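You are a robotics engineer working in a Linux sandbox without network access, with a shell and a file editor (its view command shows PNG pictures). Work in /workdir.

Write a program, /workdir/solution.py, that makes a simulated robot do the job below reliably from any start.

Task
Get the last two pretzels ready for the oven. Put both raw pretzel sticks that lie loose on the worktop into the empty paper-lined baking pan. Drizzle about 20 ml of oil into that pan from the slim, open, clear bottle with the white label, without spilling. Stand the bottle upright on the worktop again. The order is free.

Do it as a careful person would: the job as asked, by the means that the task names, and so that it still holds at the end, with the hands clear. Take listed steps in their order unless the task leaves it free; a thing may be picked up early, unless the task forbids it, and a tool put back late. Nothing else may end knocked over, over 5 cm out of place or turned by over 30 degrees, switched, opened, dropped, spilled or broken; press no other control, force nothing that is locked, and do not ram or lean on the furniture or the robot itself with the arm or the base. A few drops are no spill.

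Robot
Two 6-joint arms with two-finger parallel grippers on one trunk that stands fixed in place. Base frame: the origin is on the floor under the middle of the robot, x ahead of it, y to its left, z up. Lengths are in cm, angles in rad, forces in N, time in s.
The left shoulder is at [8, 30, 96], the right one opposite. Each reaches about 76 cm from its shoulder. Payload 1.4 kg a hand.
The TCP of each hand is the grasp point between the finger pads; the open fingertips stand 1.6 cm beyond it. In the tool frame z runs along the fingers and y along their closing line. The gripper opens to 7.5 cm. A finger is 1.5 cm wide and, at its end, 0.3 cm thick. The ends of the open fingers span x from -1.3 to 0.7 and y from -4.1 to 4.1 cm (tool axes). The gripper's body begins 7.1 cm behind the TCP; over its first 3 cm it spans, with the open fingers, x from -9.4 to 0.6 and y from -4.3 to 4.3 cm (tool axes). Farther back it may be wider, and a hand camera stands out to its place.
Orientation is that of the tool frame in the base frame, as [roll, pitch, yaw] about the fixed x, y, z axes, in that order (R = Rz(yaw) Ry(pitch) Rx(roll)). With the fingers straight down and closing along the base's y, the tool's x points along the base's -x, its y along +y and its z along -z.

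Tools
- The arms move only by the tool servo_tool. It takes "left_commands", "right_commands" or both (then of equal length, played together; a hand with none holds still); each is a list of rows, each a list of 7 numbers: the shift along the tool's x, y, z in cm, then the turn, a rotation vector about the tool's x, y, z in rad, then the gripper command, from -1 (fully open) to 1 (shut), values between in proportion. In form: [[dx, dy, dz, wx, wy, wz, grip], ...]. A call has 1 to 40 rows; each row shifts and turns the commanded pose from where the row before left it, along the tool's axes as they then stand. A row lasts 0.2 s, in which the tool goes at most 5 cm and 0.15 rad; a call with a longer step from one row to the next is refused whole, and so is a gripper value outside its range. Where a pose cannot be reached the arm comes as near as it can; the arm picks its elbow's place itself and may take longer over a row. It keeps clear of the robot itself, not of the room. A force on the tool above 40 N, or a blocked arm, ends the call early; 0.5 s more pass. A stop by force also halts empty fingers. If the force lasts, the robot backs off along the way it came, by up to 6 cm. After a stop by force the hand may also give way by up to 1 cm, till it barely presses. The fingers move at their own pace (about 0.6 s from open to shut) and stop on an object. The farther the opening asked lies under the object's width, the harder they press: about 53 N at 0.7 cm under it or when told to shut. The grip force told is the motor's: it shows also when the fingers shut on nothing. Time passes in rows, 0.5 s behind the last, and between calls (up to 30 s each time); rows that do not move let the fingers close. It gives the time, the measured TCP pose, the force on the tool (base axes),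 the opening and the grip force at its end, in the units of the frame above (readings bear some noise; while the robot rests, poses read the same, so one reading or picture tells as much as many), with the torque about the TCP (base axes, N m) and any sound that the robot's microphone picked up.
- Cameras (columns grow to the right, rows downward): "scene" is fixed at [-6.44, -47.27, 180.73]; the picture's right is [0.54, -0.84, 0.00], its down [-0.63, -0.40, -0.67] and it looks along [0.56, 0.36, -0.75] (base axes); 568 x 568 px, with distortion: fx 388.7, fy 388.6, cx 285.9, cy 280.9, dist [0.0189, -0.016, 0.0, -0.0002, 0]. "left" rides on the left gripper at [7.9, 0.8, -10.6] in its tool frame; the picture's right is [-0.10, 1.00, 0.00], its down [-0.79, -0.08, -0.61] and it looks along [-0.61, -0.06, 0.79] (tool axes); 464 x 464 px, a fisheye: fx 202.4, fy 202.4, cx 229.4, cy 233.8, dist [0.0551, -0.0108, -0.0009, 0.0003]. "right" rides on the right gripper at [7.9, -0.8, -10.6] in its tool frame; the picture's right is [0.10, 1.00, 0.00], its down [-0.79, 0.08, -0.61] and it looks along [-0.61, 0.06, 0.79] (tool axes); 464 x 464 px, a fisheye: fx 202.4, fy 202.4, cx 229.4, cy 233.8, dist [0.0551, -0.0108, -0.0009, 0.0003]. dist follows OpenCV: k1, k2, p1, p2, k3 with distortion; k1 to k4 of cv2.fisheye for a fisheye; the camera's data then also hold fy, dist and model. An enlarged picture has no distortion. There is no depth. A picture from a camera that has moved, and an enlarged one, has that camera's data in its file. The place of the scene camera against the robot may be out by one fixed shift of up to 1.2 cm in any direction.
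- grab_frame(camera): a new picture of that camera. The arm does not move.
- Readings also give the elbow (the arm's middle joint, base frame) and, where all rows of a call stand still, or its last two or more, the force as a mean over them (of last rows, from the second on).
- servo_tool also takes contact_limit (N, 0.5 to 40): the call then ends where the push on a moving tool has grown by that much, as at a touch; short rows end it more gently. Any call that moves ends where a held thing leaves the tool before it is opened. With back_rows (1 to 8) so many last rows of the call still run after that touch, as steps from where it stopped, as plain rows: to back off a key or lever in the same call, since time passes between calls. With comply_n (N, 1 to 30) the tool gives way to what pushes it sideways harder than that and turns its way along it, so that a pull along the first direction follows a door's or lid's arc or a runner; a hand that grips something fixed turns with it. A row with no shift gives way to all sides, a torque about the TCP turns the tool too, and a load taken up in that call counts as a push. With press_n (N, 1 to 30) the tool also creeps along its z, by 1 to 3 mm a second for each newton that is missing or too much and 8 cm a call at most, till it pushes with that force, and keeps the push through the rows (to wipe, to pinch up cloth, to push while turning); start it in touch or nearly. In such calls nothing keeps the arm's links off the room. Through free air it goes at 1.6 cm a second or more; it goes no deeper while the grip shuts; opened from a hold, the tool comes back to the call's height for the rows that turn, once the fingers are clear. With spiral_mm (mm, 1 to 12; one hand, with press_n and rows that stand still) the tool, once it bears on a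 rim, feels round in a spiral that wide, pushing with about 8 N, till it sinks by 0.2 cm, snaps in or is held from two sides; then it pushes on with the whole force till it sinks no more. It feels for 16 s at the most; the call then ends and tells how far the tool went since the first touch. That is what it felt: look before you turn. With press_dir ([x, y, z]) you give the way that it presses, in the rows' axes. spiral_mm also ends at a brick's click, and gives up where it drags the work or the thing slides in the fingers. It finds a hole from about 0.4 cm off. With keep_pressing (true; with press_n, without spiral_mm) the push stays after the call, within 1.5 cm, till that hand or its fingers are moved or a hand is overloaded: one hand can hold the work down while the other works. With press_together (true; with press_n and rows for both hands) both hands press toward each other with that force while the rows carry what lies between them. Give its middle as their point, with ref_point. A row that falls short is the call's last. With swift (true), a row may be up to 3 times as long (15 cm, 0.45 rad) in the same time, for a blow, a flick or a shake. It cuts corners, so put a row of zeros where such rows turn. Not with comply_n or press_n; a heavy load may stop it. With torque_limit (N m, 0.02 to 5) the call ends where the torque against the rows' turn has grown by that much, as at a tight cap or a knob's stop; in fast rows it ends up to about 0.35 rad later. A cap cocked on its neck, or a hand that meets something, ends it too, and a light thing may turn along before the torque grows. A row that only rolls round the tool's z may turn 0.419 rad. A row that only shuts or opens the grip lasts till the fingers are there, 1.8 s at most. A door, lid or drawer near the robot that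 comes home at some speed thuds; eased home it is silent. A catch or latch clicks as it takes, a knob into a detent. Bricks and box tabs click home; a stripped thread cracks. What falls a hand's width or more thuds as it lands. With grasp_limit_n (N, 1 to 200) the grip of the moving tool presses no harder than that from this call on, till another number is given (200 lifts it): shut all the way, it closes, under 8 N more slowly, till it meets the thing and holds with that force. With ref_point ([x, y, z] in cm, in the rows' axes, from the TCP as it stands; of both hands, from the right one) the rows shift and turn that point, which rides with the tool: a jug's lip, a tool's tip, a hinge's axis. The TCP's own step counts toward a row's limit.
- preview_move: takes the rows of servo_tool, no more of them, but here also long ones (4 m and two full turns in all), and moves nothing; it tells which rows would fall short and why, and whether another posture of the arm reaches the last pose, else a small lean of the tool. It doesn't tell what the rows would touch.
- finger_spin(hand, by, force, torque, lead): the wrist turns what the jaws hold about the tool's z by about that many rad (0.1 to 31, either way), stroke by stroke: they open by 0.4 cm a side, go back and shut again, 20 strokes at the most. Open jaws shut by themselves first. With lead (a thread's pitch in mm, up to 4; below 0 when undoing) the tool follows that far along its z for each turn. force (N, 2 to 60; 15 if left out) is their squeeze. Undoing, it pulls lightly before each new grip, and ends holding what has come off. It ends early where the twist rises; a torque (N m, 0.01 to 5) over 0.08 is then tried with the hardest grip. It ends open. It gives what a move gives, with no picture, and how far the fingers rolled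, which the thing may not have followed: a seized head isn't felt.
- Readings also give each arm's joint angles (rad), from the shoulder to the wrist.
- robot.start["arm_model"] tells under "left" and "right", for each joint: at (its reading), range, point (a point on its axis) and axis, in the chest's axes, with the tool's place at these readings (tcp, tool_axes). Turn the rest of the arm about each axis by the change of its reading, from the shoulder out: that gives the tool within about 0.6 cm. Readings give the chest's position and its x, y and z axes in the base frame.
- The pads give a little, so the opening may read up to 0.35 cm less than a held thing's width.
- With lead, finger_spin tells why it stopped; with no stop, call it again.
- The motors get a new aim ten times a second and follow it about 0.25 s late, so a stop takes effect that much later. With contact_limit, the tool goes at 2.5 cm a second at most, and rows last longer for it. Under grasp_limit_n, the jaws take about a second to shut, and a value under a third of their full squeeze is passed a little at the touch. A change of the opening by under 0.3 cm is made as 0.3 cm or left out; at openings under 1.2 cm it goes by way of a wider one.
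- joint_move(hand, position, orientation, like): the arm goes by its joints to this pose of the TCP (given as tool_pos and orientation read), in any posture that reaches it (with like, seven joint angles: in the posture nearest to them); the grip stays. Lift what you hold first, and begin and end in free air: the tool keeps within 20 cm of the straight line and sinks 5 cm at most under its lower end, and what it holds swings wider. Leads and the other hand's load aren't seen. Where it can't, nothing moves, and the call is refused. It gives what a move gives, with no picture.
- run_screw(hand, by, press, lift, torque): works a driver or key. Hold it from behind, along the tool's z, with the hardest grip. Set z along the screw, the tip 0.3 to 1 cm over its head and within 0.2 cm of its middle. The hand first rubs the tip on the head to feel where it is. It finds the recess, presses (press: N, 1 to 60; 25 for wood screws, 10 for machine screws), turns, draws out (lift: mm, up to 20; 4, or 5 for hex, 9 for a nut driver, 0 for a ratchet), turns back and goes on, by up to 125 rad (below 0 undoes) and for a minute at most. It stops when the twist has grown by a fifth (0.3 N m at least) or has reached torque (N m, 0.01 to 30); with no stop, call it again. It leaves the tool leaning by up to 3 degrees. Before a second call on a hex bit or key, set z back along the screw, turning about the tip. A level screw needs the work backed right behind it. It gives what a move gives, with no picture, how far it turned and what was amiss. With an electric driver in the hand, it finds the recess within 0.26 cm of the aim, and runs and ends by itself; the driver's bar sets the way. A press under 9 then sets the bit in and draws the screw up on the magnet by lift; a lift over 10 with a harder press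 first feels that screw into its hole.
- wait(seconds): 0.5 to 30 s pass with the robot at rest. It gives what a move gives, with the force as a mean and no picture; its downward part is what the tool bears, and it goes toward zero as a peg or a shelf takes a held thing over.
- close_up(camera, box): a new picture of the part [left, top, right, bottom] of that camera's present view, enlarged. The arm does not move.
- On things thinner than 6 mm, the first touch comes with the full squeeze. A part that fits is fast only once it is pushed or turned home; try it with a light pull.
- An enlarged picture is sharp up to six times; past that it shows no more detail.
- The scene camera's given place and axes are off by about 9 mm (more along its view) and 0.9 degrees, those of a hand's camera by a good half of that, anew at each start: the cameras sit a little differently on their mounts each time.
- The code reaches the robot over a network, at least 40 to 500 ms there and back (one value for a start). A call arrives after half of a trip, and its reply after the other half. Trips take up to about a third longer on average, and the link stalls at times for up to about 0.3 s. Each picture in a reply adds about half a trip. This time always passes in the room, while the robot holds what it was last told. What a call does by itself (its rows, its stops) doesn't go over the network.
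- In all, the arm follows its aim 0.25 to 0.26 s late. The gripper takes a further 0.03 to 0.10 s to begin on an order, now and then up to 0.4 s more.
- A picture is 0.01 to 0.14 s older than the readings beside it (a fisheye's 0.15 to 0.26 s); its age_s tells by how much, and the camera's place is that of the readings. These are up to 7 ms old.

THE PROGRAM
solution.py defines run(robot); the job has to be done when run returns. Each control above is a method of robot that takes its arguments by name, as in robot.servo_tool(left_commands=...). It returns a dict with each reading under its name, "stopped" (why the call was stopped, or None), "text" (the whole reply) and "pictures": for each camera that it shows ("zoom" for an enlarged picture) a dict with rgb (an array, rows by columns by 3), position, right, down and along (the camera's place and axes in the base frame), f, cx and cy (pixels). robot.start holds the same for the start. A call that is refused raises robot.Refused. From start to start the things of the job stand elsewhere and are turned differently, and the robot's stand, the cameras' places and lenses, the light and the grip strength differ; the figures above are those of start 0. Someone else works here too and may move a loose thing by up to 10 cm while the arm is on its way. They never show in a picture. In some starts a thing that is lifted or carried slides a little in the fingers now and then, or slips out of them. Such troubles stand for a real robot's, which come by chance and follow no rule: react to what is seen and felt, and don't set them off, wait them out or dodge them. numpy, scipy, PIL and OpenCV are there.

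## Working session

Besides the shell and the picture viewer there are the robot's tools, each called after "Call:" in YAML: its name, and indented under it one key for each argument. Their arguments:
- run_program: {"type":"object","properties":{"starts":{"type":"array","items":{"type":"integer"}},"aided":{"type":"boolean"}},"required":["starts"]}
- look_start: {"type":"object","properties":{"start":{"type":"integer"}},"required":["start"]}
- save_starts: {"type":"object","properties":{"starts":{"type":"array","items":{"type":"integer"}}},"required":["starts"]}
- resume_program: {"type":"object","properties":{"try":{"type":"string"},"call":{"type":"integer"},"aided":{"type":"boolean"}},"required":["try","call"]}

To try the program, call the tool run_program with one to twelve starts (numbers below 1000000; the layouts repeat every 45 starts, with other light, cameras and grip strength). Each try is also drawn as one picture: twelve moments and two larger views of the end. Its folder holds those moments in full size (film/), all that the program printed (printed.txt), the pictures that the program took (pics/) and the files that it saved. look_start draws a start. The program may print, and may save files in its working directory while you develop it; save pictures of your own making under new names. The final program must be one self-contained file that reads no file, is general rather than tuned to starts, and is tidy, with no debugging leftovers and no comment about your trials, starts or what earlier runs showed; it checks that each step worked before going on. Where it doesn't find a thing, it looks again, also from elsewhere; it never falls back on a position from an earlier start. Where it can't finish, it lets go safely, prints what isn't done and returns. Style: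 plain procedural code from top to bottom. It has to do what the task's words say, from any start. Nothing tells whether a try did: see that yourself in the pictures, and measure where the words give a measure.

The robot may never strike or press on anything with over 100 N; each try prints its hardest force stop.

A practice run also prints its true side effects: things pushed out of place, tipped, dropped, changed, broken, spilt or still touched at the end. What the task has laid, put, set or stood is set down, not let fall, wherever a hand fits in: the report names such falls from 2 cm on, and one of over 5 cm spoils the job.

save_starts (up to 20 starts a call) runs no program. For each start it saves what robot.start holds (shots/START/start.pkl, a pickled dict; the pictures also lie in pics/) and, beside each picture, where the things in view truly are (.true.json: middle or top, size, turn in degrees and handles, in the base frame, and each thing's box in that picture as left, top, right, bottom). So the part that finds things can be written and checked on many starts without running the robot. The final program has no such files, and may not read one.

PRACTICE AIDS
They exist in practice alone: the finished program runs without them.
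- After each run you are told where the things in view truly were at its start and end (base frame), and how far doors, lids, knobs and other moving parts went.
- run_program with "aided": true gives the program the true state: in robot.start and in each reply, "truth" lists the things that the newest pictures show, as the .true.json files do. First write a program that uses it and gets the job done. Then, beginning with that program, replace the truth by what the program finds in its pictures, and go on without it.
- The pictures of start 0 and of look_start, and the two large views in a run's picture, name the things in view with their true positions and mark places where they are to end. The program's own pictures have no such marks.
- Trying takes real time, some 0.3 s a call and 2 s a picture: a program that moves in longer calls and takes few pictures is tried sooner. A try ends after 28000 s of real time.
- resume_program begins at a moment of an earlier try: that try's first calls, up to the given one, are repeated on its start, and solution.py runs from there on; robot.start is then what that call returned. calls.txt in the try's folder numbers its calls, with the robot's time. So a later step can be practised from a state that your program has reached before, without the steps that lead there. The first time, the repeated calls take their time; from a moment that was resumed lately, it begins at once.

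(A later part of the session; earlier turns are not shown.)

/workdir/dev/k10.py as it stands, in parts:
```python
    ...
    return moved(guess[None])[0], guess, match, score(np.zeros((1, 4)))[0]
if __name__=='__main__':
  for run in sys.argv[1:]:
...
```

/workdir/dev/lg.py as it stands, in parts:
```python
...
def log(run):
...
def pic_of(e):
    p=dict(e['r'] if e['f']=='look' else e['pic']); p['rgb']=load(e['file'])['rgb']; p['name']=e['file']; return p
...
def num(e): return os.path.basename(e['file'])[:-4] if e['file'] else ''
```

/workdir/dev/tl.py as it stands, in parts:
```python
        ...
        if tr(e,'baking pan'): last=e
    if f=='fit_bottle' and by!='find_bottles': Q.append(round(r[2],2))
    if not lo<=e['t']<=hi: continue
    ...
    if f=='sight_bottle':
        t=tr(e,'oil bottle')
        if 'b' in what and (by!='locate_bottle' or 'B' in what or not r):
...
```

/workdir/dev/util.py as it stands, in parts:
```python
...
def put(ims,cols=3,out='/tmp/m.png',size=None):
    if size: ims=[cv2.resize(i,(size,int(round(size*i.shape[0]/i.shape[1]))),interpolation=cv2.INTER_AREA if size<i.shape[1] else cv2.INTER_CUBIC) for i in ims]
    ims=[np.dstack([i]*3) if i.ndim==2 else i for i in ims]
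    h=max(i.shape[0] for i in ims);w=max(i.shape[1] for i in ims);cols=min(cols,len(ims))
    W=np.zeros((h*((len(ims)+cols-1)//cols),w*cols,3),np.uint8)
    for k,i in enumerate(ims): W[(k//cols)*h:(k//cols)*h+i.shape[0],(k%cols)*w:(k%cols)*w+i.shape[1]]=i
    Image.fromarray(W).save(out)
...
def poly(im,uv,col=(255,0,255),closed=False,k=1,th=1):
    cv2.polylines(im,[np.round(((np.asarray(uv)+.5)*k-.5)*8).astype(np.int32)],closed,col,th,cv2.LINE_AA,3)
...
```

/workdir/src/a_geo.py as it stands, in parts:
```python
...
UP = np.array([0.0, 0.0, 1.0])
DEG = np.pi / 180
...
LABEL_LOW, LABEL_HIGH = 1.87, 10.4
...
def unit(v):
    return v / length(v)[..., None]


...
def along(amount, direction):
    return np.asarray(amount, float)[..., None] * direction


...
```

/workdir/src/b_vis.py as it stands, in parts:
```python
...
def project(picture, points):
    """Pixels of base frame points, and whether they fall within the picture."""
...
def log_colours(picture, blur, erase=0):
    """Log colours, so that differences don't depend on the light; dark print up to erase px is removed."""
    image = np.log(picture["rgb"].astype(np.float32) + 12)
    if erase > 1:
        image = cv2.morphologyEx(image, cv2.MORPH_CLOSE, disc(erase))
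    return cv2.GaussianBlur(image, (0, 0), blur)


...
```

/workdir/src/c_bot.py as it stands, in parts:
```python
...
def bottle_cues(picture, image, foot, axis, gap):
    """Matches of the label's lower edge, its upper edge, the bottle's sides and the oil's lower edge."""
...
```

View /tmp/m.png

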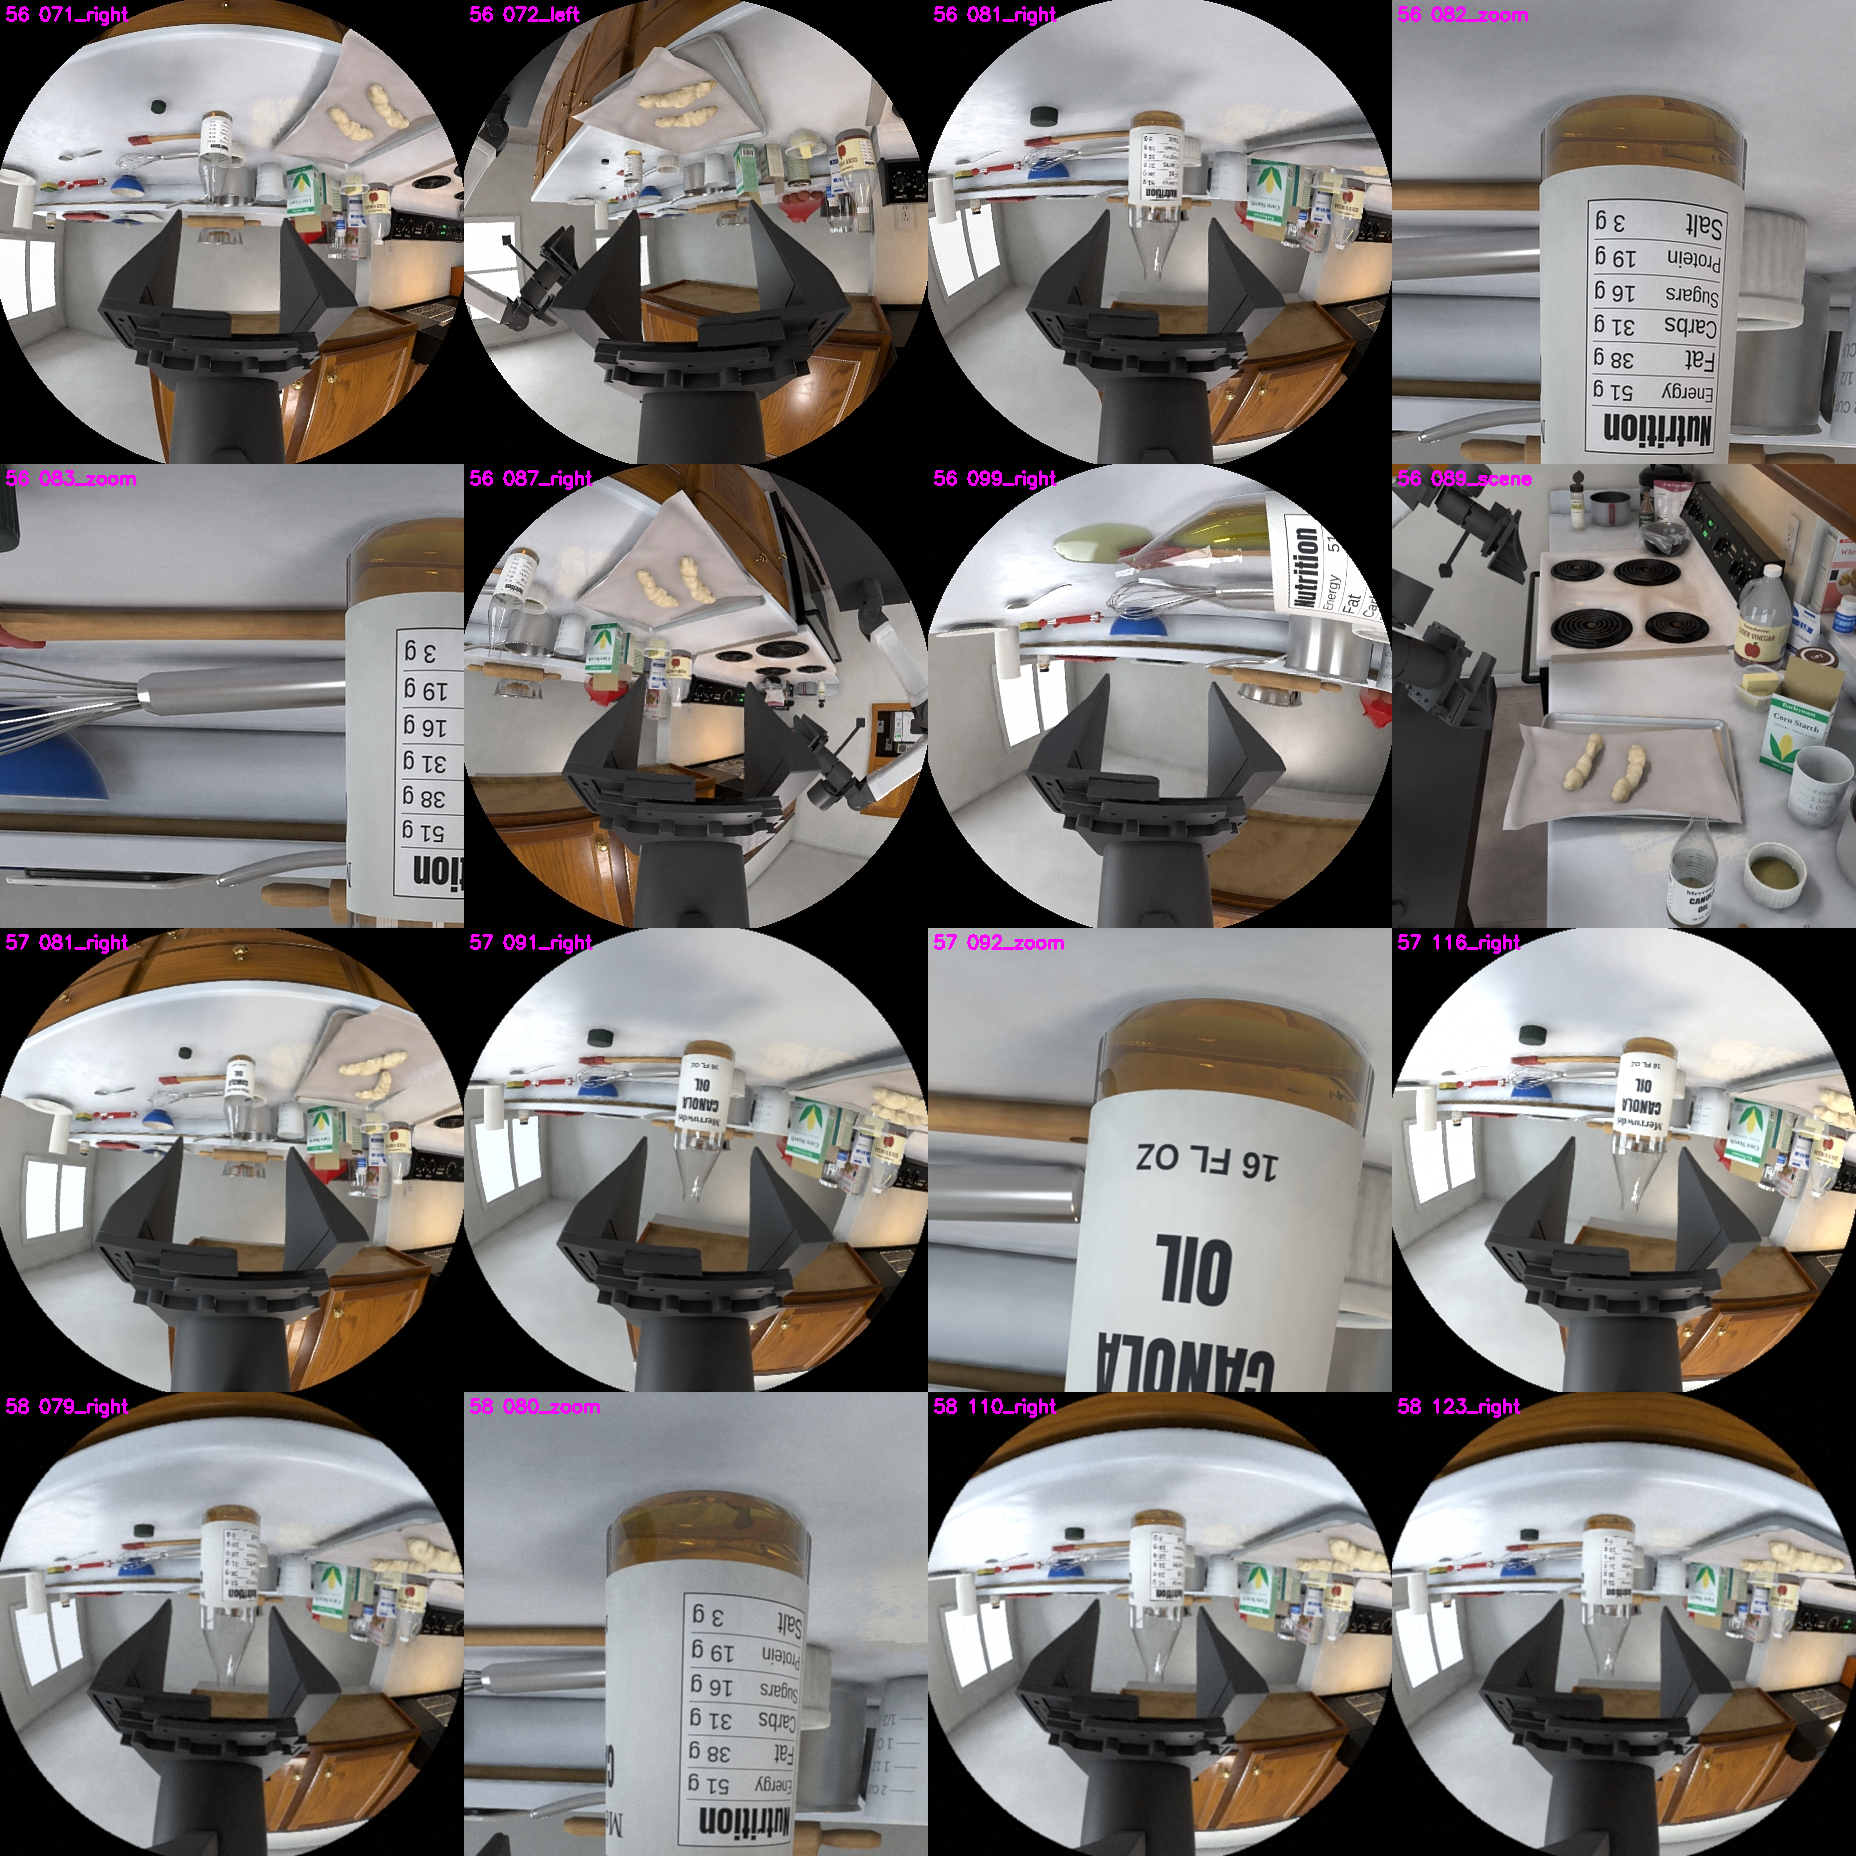

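```bash
cd /workdir/dev && cat > k12.py <<'E'
from lg import *
def draw(p,foot,axis,col):
    im=p.setdefault('im',p['rgb'].copy()); u=unit(np.cross(axis,[1,0,0.])); v=np.cross(axis,u); a=np.linspace(0,6.3,60)
    for h,r in((0.1,2.58),(LABEL_LOW,3.12),(LABEL_HIGH,3.12)):
        poly(im,project(p,foot+h*axis+r*(along(np.cos(a),u)+along(np.sin(a),v)))[0],col)
    return im
if __name__=='__main__':
  ims=[]
  for spec in sys.argv[1:]:
    run,ns=spec.split(':'); L=log(run); B=[t for t in L[0]['r']['truth'] if t['name']=='oil bottle'][0]['centre']
    for e in L:
        if e['f']=='fit_bottle' and num(e)[:3] in ns.split(',') and 'zoom' in num(e):
            p=pic_of(e); draw(p,*e['a'][1:3],(0,0,255)); im=draw(p,*e['r'][:2],(255,0,255)); ims.append(im)
            img=log_colours(p,0.6,3)
            print(run,num(e),e['by'][-2],'guess',e['a'][1]-B+10.3*UP,'fit',e['r'][0]-B+10.3*UP,e['r'][1][:2]/DEG,'q%.2f'%e['r'][2],np.round(bottle_cues(p,img,e['r'][0][None],e['r'][1][None],0.05)[0],2).tolist())
  put(ims,4)
E
OMP_NUM_THREADS=1 python3 k12.py 012_start56:074,075,082,090,091,092,093,094 012_start57:092,105 012_start58:080,094
```

```text
012_start56 074_zoom locate_bottle guess [ 2.7 -0.7 -0. ] fit [ 2.3 -0.3  0.5] [2.6 2.6] q0.45 [0.38, 0.96, 0.39, 0.23]
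012_start56 075_zoom locate_bottle guess [ 2.9 -6.7  6. ] fit [ 1.  -6.3  7.3] [2.6 3.4] q0.25 [0.27, 0.3, 0.3, 0.12]
012_start56 082_zoom close_in guess [ 4.8 -1.1 -0.2] fit [ 5.3 -0.4 -0.2] [4.6 1.8] q0.41 [0.9, 0.51, 0.23, 0.12]
012_start56 090_zoom locate_bottle guess [2.5 1.9 1.5] fit [5.5 1.8 0.8] [-1.6 -0.8] q0.34 [0.0, 0.32, 0.26, 0.0]
012_start56 091_zoom locate_bottle guess [-18.2  81.3   5.8] fit [-19.4  76.3   7.2] [-0.1  2.7] q0.21 [0.0, 0.0, 0.24, 0.11]
012_start56 092_zoom locate_bottle guess [-24.2  50.8   2.6] fit [-24.4  50.9   2.3] [-0.3  4.3] q0.30 [0.07, 0.74, 0.41, 0.02]
012_start56 093_zoom locate_bottle guess [-2.3  1.2 -4.3] fit [-2.9  5.5 -1.3] [2.2 1.7] q0.31 [0.0, 0.12, 0.04, 0.0]
012_start56 094_zoom locate_bottle guess [ 14.3 -24.2   2.3] fit [ 15.3 -24.4   1.8] [4.7 0.7] q0.53 [0.01, 0.31, 0.02, 0.01]
012_start57 092_zoom close_in guess [16.5 -3.8 -2.1] fit [17.5 -3.9 -1.7] [-1.7 -1.4] q0.35 [0.18, 0.6, 0.57, 0.0]
012_start57 105_zoom close_in guess [14.8 -4.5 -1.9] fit [17.4 -4.9 -1.9] [ 0.4 -1.9] q0.35 [0.15, 0.6, 0.57, -0.01]
012_start58 080_zoom close_in guess [ 4.1 -0.3  0.8] fit [ 1.7 -0.5  1.5] [4.1 2.3] q0.40 [0.57, -0.09, 0.55, 0.26]
012_start58 094_zoom close_in guess [ 4.4 -0.3  1.2] fit [ 2.5 -0.4  1.7] [4.3 1.5] q0.40 [0.58, 0.04, 0.53, 0.21]
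```

View /tmp/m.png

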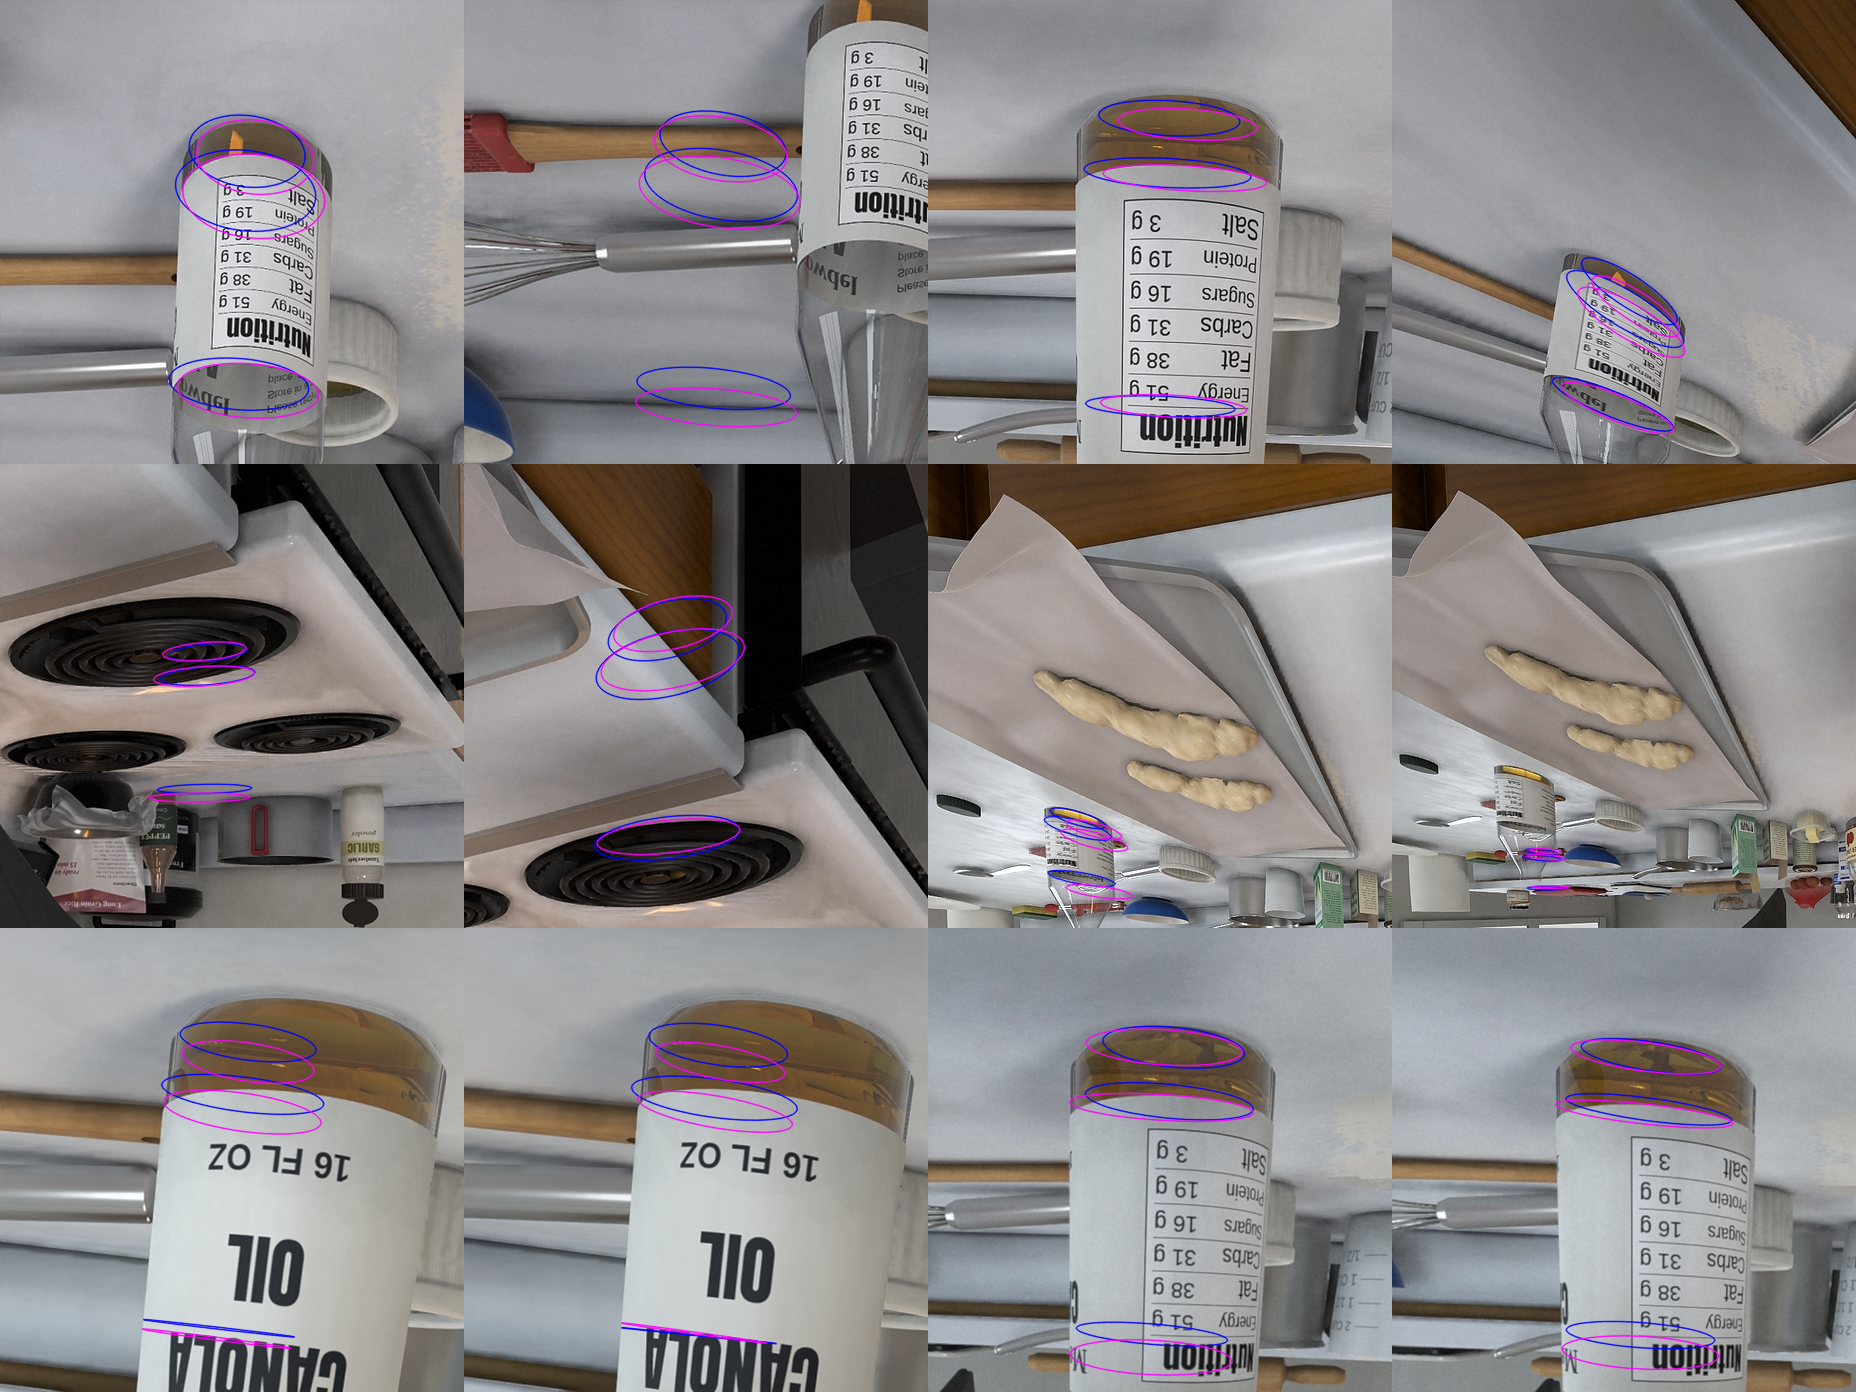

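```bash
cd /workdir; wc -l src/*.py; cat src/a_geo.py
```

```text
  223 src/a_geo.py
  215 src/b_vis.py
  222 src/c_bot.py
  187 src/d_plan.py
  113 src/e_move.py
  525 src/f_job.py
 1485 total
"""Lay two raw pretzel sticks in the lined pan, drizzle 20 ml of oil into it, stand the bottle back.

Lengths are in cm, angles in rad, volumes in ml. A pose is a 4 x 4 matrix in the base frame.
"""
from types import SimpleNamespace

import cv2
import numpy as np
from scipy.spatial.transform import Rotation

UP = np.array([0.0, 0.0, 1.0])
DEG = np.pi / 180

# The things of the job
WORKTOP = 91.8
OIL_WANTED = 20.0
PAPER_HALF = np.array([20.0, 13.5])
PAN_FLOOR_HALF = np.array([17.5, 12.0])
PAPER_EDGE = WORKTOP + 2.0
STICK_HALF = 7.8
STICK_MIDDLE = WORKTOP + 1.3
BOTTLE_RADIUS, BOTTLE_HEIGHT = 3.12, 20.7
LABEL_LOW, LABEL_HIGH = 1.87, 10.4
BORE_AT, BORE = [0.1, 0.62, 12.9, 18.8, 20.7], [2.58, 2.97, 2.97, 1.05, 1.05]

# The arms: swing, shoulder, elbow, wrist pitch, wrist yaw, roll
SIDE = {"left": 1, "right": -1}
UPPER_ARM, FOREARM, WRIST_LINK, ELBOW_OFFSET = 26.4, 25.23, 7.35, 0.24
WRIST_TO_TCP = np.array([4.43, 0.0, 16.78])
JOINT_LOW = np.array([-2.5, -1.536, 0.3, -1.536, -1.536, -2.06])
JOINT_HIGH = np.array([2.5, 2.06, 3.054, 1.536, 1.536, 2.06])
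FULL_OPENING = 7.5

# The ways of working
VIEWS = np.array([(15, -10), (0, -35), (35, 10), (-15, -55), (55, -20)]) * DEG
HOVER_HEIGHT, CARRY_HEIGHT, STICK_DROP = WORKTOP + 12, WORKTOP + 16.5, 0.8
ASTRIDE, BESIDE, PINCHED, RELEASED = 5.4, 3.4, 1.25, 4.2
DOUGH_GRIP, BOTTLE_GRIP = 4, 30
STAND_OFF, BOTTLE_LIFT = 12.0, 5.5
PLUMB_TILTS, GAUGE_TILTS, MOST_TILT = np.array([62, 75]) * DEG, np.array([80, 74, 68, 62]) * DEG, 104 * DEG
PORTION_TIME = 3.0


# ---------------------------------------------------------------- geometry

def length(v):
    return np.linalg.norm(v, axis=-1)


def unit(v):
    return v / length(v)[..., None]


def dot(a, b):
    return (a * b).sum(-1)


def along(amount, direction):
    return np.asarray(amount, float)[..., None] * direction


def heading(angle):
    return np.stack([np.cos(angle), np.sin(angle), np.zeros_like(angle)], -1)


def bearing(v):
    return np.arctan2(v[..., 1], v[..., 0])


def wrapped(angle, period=2 * np.pi):
    return (angle + period / 2) % period - period / 2


def combinations(*ranges):
    return [a.ravel() for a in np.meshgrid(*ranges, indexing="ij")]


def turn(vector):
    """Rotation matrices for rotation vectors."""
    return Rotation.from_rotvec(vector.reshape(-1, 3)).as_matrix().reshape(vector.shape + (3,))


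def turn_between(a, b):
    """The rotation vector, in the axes of pose a, that leads to pose b."""
    return Rotation.from_matrix(a[:3, :3].T @ b[:3, :3]).as_rotvec()


def pose(place, axes):
    result = np.zeros(np.broadcast_shapes(place.shape[:-1], axes.shape[:-2]) + (4, 4))
    result[..., :3, :3], result[..., :3, 3], result[..., 3, 3] = axes, place, 1
    return result


def shifted(poses, shift):
    return pose(poses[..., :3, 3] + shift, poses[..., :3, :3])


def carried(poses, points):
    """Where points that ride with the poses lie in the base frame."""
    return poses[..., None, :3, 3] + np.asarray(points, float) @ np.swapaxes(poses[..., :3, :3], -1, -2)


def pointing(azimuth, dip):
    """Tool axes with the fingers dipped below the horizon and closing level."""
    azimuth, dip = np.broadcast_arrays(azimuth, dip)
    z = along(np.cos(dip), heading(azimuth)) - along(np.sin(dip), UP)
    y = heading(azimuth + np.pi / 2)
    return np.stack([np.cross(y, z), y, z], -1)


def in_pan_axes(pan, points):
    return (points - pan[:3, 3]) @ pan[:3, :2]


# ---------------------------------------------------------------- the arms

def arm_base(hand):
    return np.array([6.0, 30.0 * SIDE[hand], 96.0])


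def within_reach(points, spare=0):
    return np.minimum(*(length(points - arm_base(hand)) for hand in SIDE)) < 72 + spare


def joints(hand, poses):
    """Joint angles for tool poses; NaN where a pose is out of reach."""
    wrist = poses[..., :3, 3] - poses[..., :3, :3] @ WRIST_TO_TCP - arm_base(hand)
    x, z = poses[..., :3, 0], poses[..., :3, 2]
    swing = bearing(wrist)
    out = heading(swing)
    yaw = np.arcsin(np.clip(dot(z, np.cross(UP, out)), -1, 1))
    slope = np.arctan2(dot(z, out), z[..., 2]) % (2 * np.pi)
    far = length(wrist[..., :2]) - 2 - WRIST_LINK * np.sin(slope)
    high = wrist[..., 2] - WRIST_LINK * np.cos(slope)
    cosine = (far ** 2 + high ** 2 - UPPER_ARM ** 2 - FOREARM ** 2) / (2 * UPPER_ARM * FOREARM)
    bend = np.arccos(np.where(np.abs(cosine) < 1, cosine, np.nan))
    shoulder = np.arctan2(far, high) - np.arctan2(FOREARM * np.sin(bend), UPPER_ARM + FOREARM * cosine)
    elbow = bend + ELBOW_OFFSET
    unrolled = along(np.cos(slope), out) - along(np.sin(slope), UP)
    roll = np.arctan2(dot(np.cross(unrolled, x), z), dot(unrolled, x))
    return np.stack([swing, shoulder, elbow, slope - shoulder - elbow, yaw, roll], -1)


def skeleton(hand, angles):
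    """Elbow, end of the forearm, wrist and tool pose for joint angles."""
    swing, shoulder, bend, pitch, yaw, roll = np.moveaxis(angles, -1, 0)
    out = heading(swing)

    def link(slope):
        return along(np.sin(slope), out) + along(np.cos(slope), UP)

    slope = shoulder + bend + pitch
    elbow = arm_base(hand) + 2 * out + UPPER_ARM * link(shoulder)
    forearm = elbow + FOREARM * link(shoulder + bend - ELBOW_OFFSET)
    wrist = forearm + WRIST_LINK * link(slope)
    z = along(np.cos(yaw), link(slope)) + along(np.sin(yaw), np.cross(UP, out))
    unrolled = link(slope + np.pi / 2)
    x = along(np.cos(roll), unrolled) + along(np.sin(roll), np.cross(z, unrolled))
    axes = np.stack([x, np.cross(z, x), z], -1)
    return elbow, forearm, wrist, pose(wrist + axes @ WRIST_TO_TCP, axes)


def body_balls(hand, poses):
    """Centres and radii of balls that cover the hand camera, the gripper's body and the arm."""
    elbow, forearm, wrist, _ = skeleton(hand, joints(hand, poses))
    corners = [[x, y, z] for x in (-9.4, 0.6) for y in (-4.3, 4.3) for z in (-7.1, -10.1)]
    on_hand = carried(poses, [[7.9, 0.8 * SIDE[hand], -10.6], [-4.4, 0, -12]] + corners)
    on_arm = np.stack([wrist, forearm, (2 * forearm + elbow) / 3, (forearm + 2 * elbow) / 3], -2)
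    return np.concatenate([on_hand, on_arm], -2), np.array([1.8, 3.6] + [0.4] * 8 + [5, 5, 3.5, 3.5])


def post_gap(points, foot, height):
    """Distance of points from an upright line."""
    return length(points - foot - along(np.clip(points[..., 2] - foot[2], 0, height), UP))


def fits(hand, poses, pan=None, bottle=None, slack=0.1):
    """Whether the arm reaches each pose, clear of the worktop, itself, the pan and the bottle."""
    angles = joints(hand, poses)
    good = ((angles > JOINT_LOW + slack) & (angles < JOINT_HIGH - slack)).all(-1)
    balls, radii = body_balls(hand, poses)
    ground = WORKTOP + 1.0
    if pan is not None:
        over = (np.abs(in_pan_axes(pan, balls)) < PAPER_HALF + radii[:, None] + 2).all(-1)
        ground = np.where(over, PAPER_EDGE + 1.8, ground)
    good &= (balls[..., 2] - radii > ground).all(-1)
    good &= (post_gap(balls[..., :11, :], arm_base(hand), 6) - radii[:11] > 6).all(-1)
    if bottle is not None:
        good &= (post_gap(balls, bottle, BOTTLE_HEIGHT - 3) - radii > BOTTLE_RADIUS + 3).all(-1)
        good &= post_gap(poses[..., :3, 3], bottle, BOTTLE_HEIGHT - 3) > BOTTLE_RADIUS + 5
    return good


def eased(count):
    return (1 - np.cos(np.pi * np.arange(1, count + 1) / count)) / 2


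def timed(curve, step=4.0, twist=0.12):
    """One pose a row along curve(0..1), starting and ending softly."""
    coarse = curve(np.linspace(0, 1, 21))
    pace = max(max(length(b[:3, 3] - a[:3, 3]) / step, length(turn_between(a, b)) / twist)
               for a, b in zip(coarse, coarse[1:]))
    return curve(eased(max(1, int(np.ceil(32 * pace)))))


def straight(a, b, step=4.0):
    shift, twist = b[:3, 3] - a[:3, 3], turn_between(a, b)
    return timed(lambda s: pose(a[:3, 3] + along(s, shift), a[:3, :3] @ turn(along(s, twist))), step)


def swung(hand, a, b):
    """The way from a to b on which all joints turn evenly."""
    first, last = joints(hand, a), joints(hand, b)
    if np.isnan(first + last).any():
        return straight(a, b)
    return timed(lambda s: skeleton(hand, first + along(s, last - first))[3])


def lookout(hand, azimuth):
    """A high, drawn-in pose from which the hand camera overlooks the worktop."""
    return pose(arm_base(hand) + 22 * heading(azimuth) + 23.5 * UP, pointing(azimuth, 40 * DEG))
```

```bash
cd /workdir; cat src/c_bot.py
```

```text
# ---------------------------------------------------------------- finding the bottle

def above_fingers(picture, points):
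    """Whether points lie in the part of a picture that the camera's own gripper leaves free."""
    if picture["camera"] == "scene":
        return np.ones(points.shape[:-1], bool)
    ray = points - picture["position"]
    return ray @ picture["down"] < -0.12 * (ray @ picture["along"])


def bottle_cues(picture, image, foot, axis, gap):
    """Matches of the label's lower edge, its upper edge, the bottle's sides and the oil's lower edge."""
    toward = picture["position"] - foot
    toward = toward - along(dot(toward, axis), axis)
    bulge = 1 / np.sqrt(1 - np.minimum(BOTTLE_RADIUS / length(toward), 0.7) ** 2)
    front = unit(toward)
    side = np.cross(axis, front)

    def at(ahead, aside, height, scale=1.0):
        ahead, aside, height = np.broadcast_arrays(ahead, aside, height)
        points = (foot[:, None] + along(ahead, front[:, None]) + along(aside, along(scale, side)[:, None])
                  + along(height, axis[:, None]))
        colours, seen = sample(picture, image, points)
        return colours, seen & above_fingers(picture, points)

    def match(step, seen):
        return (np.tanh(step) * seen).sum(1) / np.maximum(seen.sum(1), seen.shape[1] / 2)

    def across_ring(radius, height):
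        around = np.linspace(-1.15, 1.15, 15)
        (upper, seen), (lower, _) = (at(radius * np.cos(around), radius * np.sin(around), height + s) for s in (gap, -gap))
        return upper - lower, seen

    sign, height = combinations([-1.0, 1.0], np.linspace(0.9, 10.0, 20))
    flank = [at(0.0, sign * (BOTTLE_RADIUS + s * gap), height, bulge) for s in (-1, 1, -3, 3)]
    step = flank[0][0] - flank[1][0]
    if gap < 0.25:
        step = 1.5 * step - 0.5 * (flank[2][0] - flank[3][0])
    low, seen_low = across_ring(BOTTLE_RADIUS, LABEL_LOW)
    high, seen_high = across_ring(BOTTLE_RADIUS, LABEL_HIGH)
    oil, seen_oil = across_ring(BORE[0], BORE_AT[0])
    return np.column_stack([match(np.minimum(low[..., 2], -1.5 * yellow(low)) / 0.4, seen_low),
                            match(-high.mean(-1) / 0.15, seen_high),
                            match((np.abs(step).max(-1) + np.abs(step[..., 0] - step[..., 2])) / 0.2, flank[1][1]),
                            match(yellow(oil) / 0.3, seen_oil)])


def fit_bottle(picture, foot, axis, gaps, weights=(1, 0.4, 1.5, 0.5), lean=0.04):
    """Foot, axis and match of the bottle, searched ever more finely around a guess."""
    sight = unit(foot - picture["position"])
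    side = unit(np.cross(axis, sight))
    shifts = np.array([sight, side, np.cross(sight, side)])
    leans = np.array([np.cross(side, axis), side])
    per_cm = picture["f"] / length(foot - picture["position"])

    def placed(g):
        tilted = unit(axis + g[:, 3:] @ leans)
        return foot + g[:, :3] @ shifts + 2 * (axis - tilted), tilted

    def score(g):
        cues = bottle_cues(picture, image, *placed(g), gap)
        return np.average(cues, axis=1, weights=weights) - 0.004 * dot(g[:, 3:], g[:, 3:]) / lean ** 2

    guess = np.zeros(5)
    for gap in np.maximum(gaps, 1 / per_cm):
        image = log_colours(picture, max(0.6, 0.5 * gap * per_cm), 0.2 * per_cm)
        guess, match = search(score, guess, [3 * gap, 1.5 * gap, 1.5 * gap, lean, lean / 2], 7, 200)
    foot, axis = placed(guess[None])
    return foot[0], axis[0], match


def find_bottles(picture, near=None):
    """Foot, axis and match of upright bottles with a white label over a band of oil, the likeliest first."""
    eye = picture["position"]
    image = log_colours(picture, 1.0)
    colours = image - worktop_white(picture, image).astype(np.float32)
    grid = ground_grid(WORKTOP, 0.7)
    front = along(BOTTLE_RADIUS, heading(bearing(eye - grid)))
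    band, seen = sample(picture, colours, grid + front + UP)
    label, _ = sample(picture, colours, grid + front + 2.8 * UP)
    amber = (yellow(band) - yellow(label)) * seen * (label.mean(-1) > -0.7) * (np.abs(yellow(label)) < 0.25)
    amber *= within_reach(grid, 8) if near is None else length(grid - near) < 16
    feet = grid.reshape(-1, 3)[np.argsort(-amber.ravel())[:min(600, (amber > 0.15).sum())]]
    if not len(feet):
        return []
    feet = np.concatenate([eye + scale * (feet - eye) for scale in (0.87, 1.0, 1.15)])
    cues = bottle_cues(picture, image, feet, np.tile(UP, (len(feet), 1)), 0.6)
    scores = np.average(cues, axis=1, weights=(1, 0.4, 1, 0.8))
    found = []
    while len(found) < 3 and scores.max() > 0.25:
        foot = feet[scores.argmax()]
        found.append(fit_bottle(picture, foot, UP, (0.5, 0.2, 0.08)))
        scores[length(np.cross(feet - eye, unit(foot - eye))) < 4] = 0
    return sorted(found, key=lambda fit: -fit[2])


def label_reader(picture, blur):
    """A function that gives the print on the near side of the label for each of some poses of the bottle."""
    image = log_colours(picture, blur)[..., 2]
    detail = np.tanh((image - cv2.GaussianBlur(image, (0, 0), 3 * blur)) / 0.25)
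    around, height = combinations(np.pi + np.linspace(-0.9, 0.9, 45), LABEL_LOW + np.linspace(-0.05, 3.3, 40))
    points = BOTTLE_RADIUS * heading(around) + along(height, UP)

    def read(bottles):
        values = sample(picture, detail, carried(bottles, points))[0]
        return unit(values - values.mean(1, keepdims=True) + 1e-6)

    return read


def follow_label(picture, bottle, earlier):
    """The bottle's pose if it has slid or turned in the fingers since the earlier picture and pose; else None."""
    pivot, spread = pose(3.5 * UP, np.eye(3)), np.array([0.5, 0.5, 0.06, 0.1])

    def moved(g):
        slide = pose(np.insert(g[:, :2], 1, 0, axis=1), turn(np.insert(g[:, 2:], 0, 0, axis=1)))
        return bottle @ pivot @ slide @ np.linalg.inv(pivot)

    def likeness(blur):
        read, wanted = label_reader(picture, blur), label_reader(earlier[0], blur)(earlier[1][None])[0]
        return lambda g: read(moved(g)) @ wanted - 0.005 * dot(g / spread, g / spread)

    fine = likeness(1.2)
    unmoved = fine(np.zeros((1, 4)))[0]
    if unmoved > 0.75:
        return None
    middling, found = likeness(3), []
    for blur in (4, 7, 11):
        guess, _ = search(likeness(blur), np.zeros(4), spread, 5, 300)
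        guess, _ = search(middling, guess, 0.35 * spread, 5, 150)
        found.append(search(fine, guess, 0.1 * spread, 6, 120))
    guess, match = max(found, key=lambda fit: fit[1])
    return moved(guess[None])[0] if match > max(0.45, unmoved + 0.1) else None


def on_worktop(picture, foot):
    """The place on the worktop that has this point's bearing and distance from the camera."""
    eye = picture["position"]
    reach = np.sqrt(max(length(foot - eye) ** 2 - (eye[2] - WORKTOP) ** 2, 0))
    return np.append(eye[:2], WORKTOP) + reach * heading(bearing(foot - eye))


def mount_error(picture, tool):
    """Where the fully open fingers appear against where they are, in tool axes, and the match."""
    image = log_colours(picture, 0.7)
    s = np.linspace(0, 1, 8)[:, None]
    inner = (1 - s) * [-1.3, 3.75, 0.4] + s * [-3.6, 3.75, -2.6]
    outer = (1 - s) * [0.65, 4.84, -2.1] + s * [0.65, 5.85, -4.4]
    tip = (1 - s[::2]) * [0.65, 4.25, 0.0] + s[::2] * [0.65, 4.7, -1.7]
    edge = np.concatenate([inner, outer, tip])
    outward = np.array([[0, -1, 0]] * 8 + [[0, 1, 0]] * 12)
    edge, outward = (np.concatenate([a, a * [1, -1, 1]]) for a in (edge, outward))

    def score(shift, gap):
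        beside, finger = (sample(picture, image, carried(tool, edge + shift[:, None] + d * outward))[0] for d in (gap, -gap))
        return np.tanh((beside - finger).max(-1) / 0.5).mean(1) - 0.01 * dot(shift, shift)

    shift, _ = search(lambda g: score(g, 0.25), np.zeros(3), [0.5] * 3, 5, 200)
    return search(lambda g: score(g, 0.08), shift, [0.2] * 3, 5, 200)


# ---------------------------------------------------------------- gauging the oil

def volume_below(tilt, level):
    """What the tilted bottle holds below a level, which is counted from the middle of its foot."""
    height = np.linspace(BORE_AT[0], BOTTLE_HEIGHT, 300)
    radius = np.interp(height, BORE_AT, BORE)
    depth = np.clip((level - height * np.cos(tilt)) / (radius * np.sin(tilt)), -1, 1)
    return float((radius ** 2 * (np.arccos(-depth) + depth * np.sqrt(1 - depth ** 2))).mean() * np.ptp(height))


def solve(rising, low, high):
    """Where a rising function passes zero."""
    for _ in range(30):
        middle = (low + high) / 2
        low, high = (middle, high) if rising(middle) < 0 else (low, middle)
    return middle


def shore(axis, up, level, height, side):
    """Points where the oil's surface meets the wall, at a height of the bottle and on one side of it."""
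    upright = up @ axis
    across = up - upright * axis
    rise = (level - height * upright) / length(across)
    half = np.sqrt(np.maximum(np.interp(height, BORE_AT, BORE) ** 2 - rise ** 2, 0))
    return along(height, axis) + along(rise, unit(across)) + along(side * half, np.cross(axis, unit(across)))


def oil_level(picture, foot, axis, up):
    """The level, from the foot, at which a pale line parts the olive surface from the amber oil; and the match."""
    image = log_colours(picture, 0.7)
    tint = yellow(image) - np.median(yellow(image)[image[..., 2] > np.percentile(image[..., 2], 70)])
    layers = np.dstack([image[..., 2] - tint, tint, image[..., 0] - image[..., 1]])
    near = np.sign((picture["position"] - foot) @ np.cross(axis, up))
    level, slope = combinations(np.arange(-1.2, 2.3, 0.0125), np.arange(-0.06, 0.061, 0.02))
    height = np.linspace(0.45, 1.55, 23)
    line = level[:, None] + slope[:, None] * (height - 1)
    above, on, below, deep = (sample(picture, layers, foot + shore(axis, up, line + d, height, near))[0]
                              for d in (0.06, 0, -0.06, -0.25))
    pale = np.tanh((on - np.maximum(above, below))[..., 0] / 0.15)
    redder = np.tanh((below - above)[..., 2] / 0.1)
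    amber = np.clip(np.minimum(below, deep)[..., 1] / 0.25, 0, 1)
    scores = ((pale + redder) * amber).mean(1) / 2
    weights = np.exp((scores - scores.max()) / 0.03) * (np.abs(level - level[scores.argmax()]) < 0.1)
    return np.average(level, weights=weights), scores.max()


def head_of(volume, tilt):
    """How far the oil stands above the lip."""
    level = solve(lambda guess: volume_below(tilt, guess) - volume, -10, 20)
    return level - BOTTLE_HEIGHT * np.cos(tilt) + BORE[-1] * np.sin(tilt)


def outflow(volume, tilt):
    """What runs over the lip in the time of one portion."""
    head = head_of(volume, tilt)
    fall = (head - head_of(volume - 10, tilt)) / 10
    poured = 0.0
    for _ in range(30):
        poured += 13 * max(0, head - fall * poured - 0.22) ** 2.2 * PORTION_TIME / 30
    return poured
```

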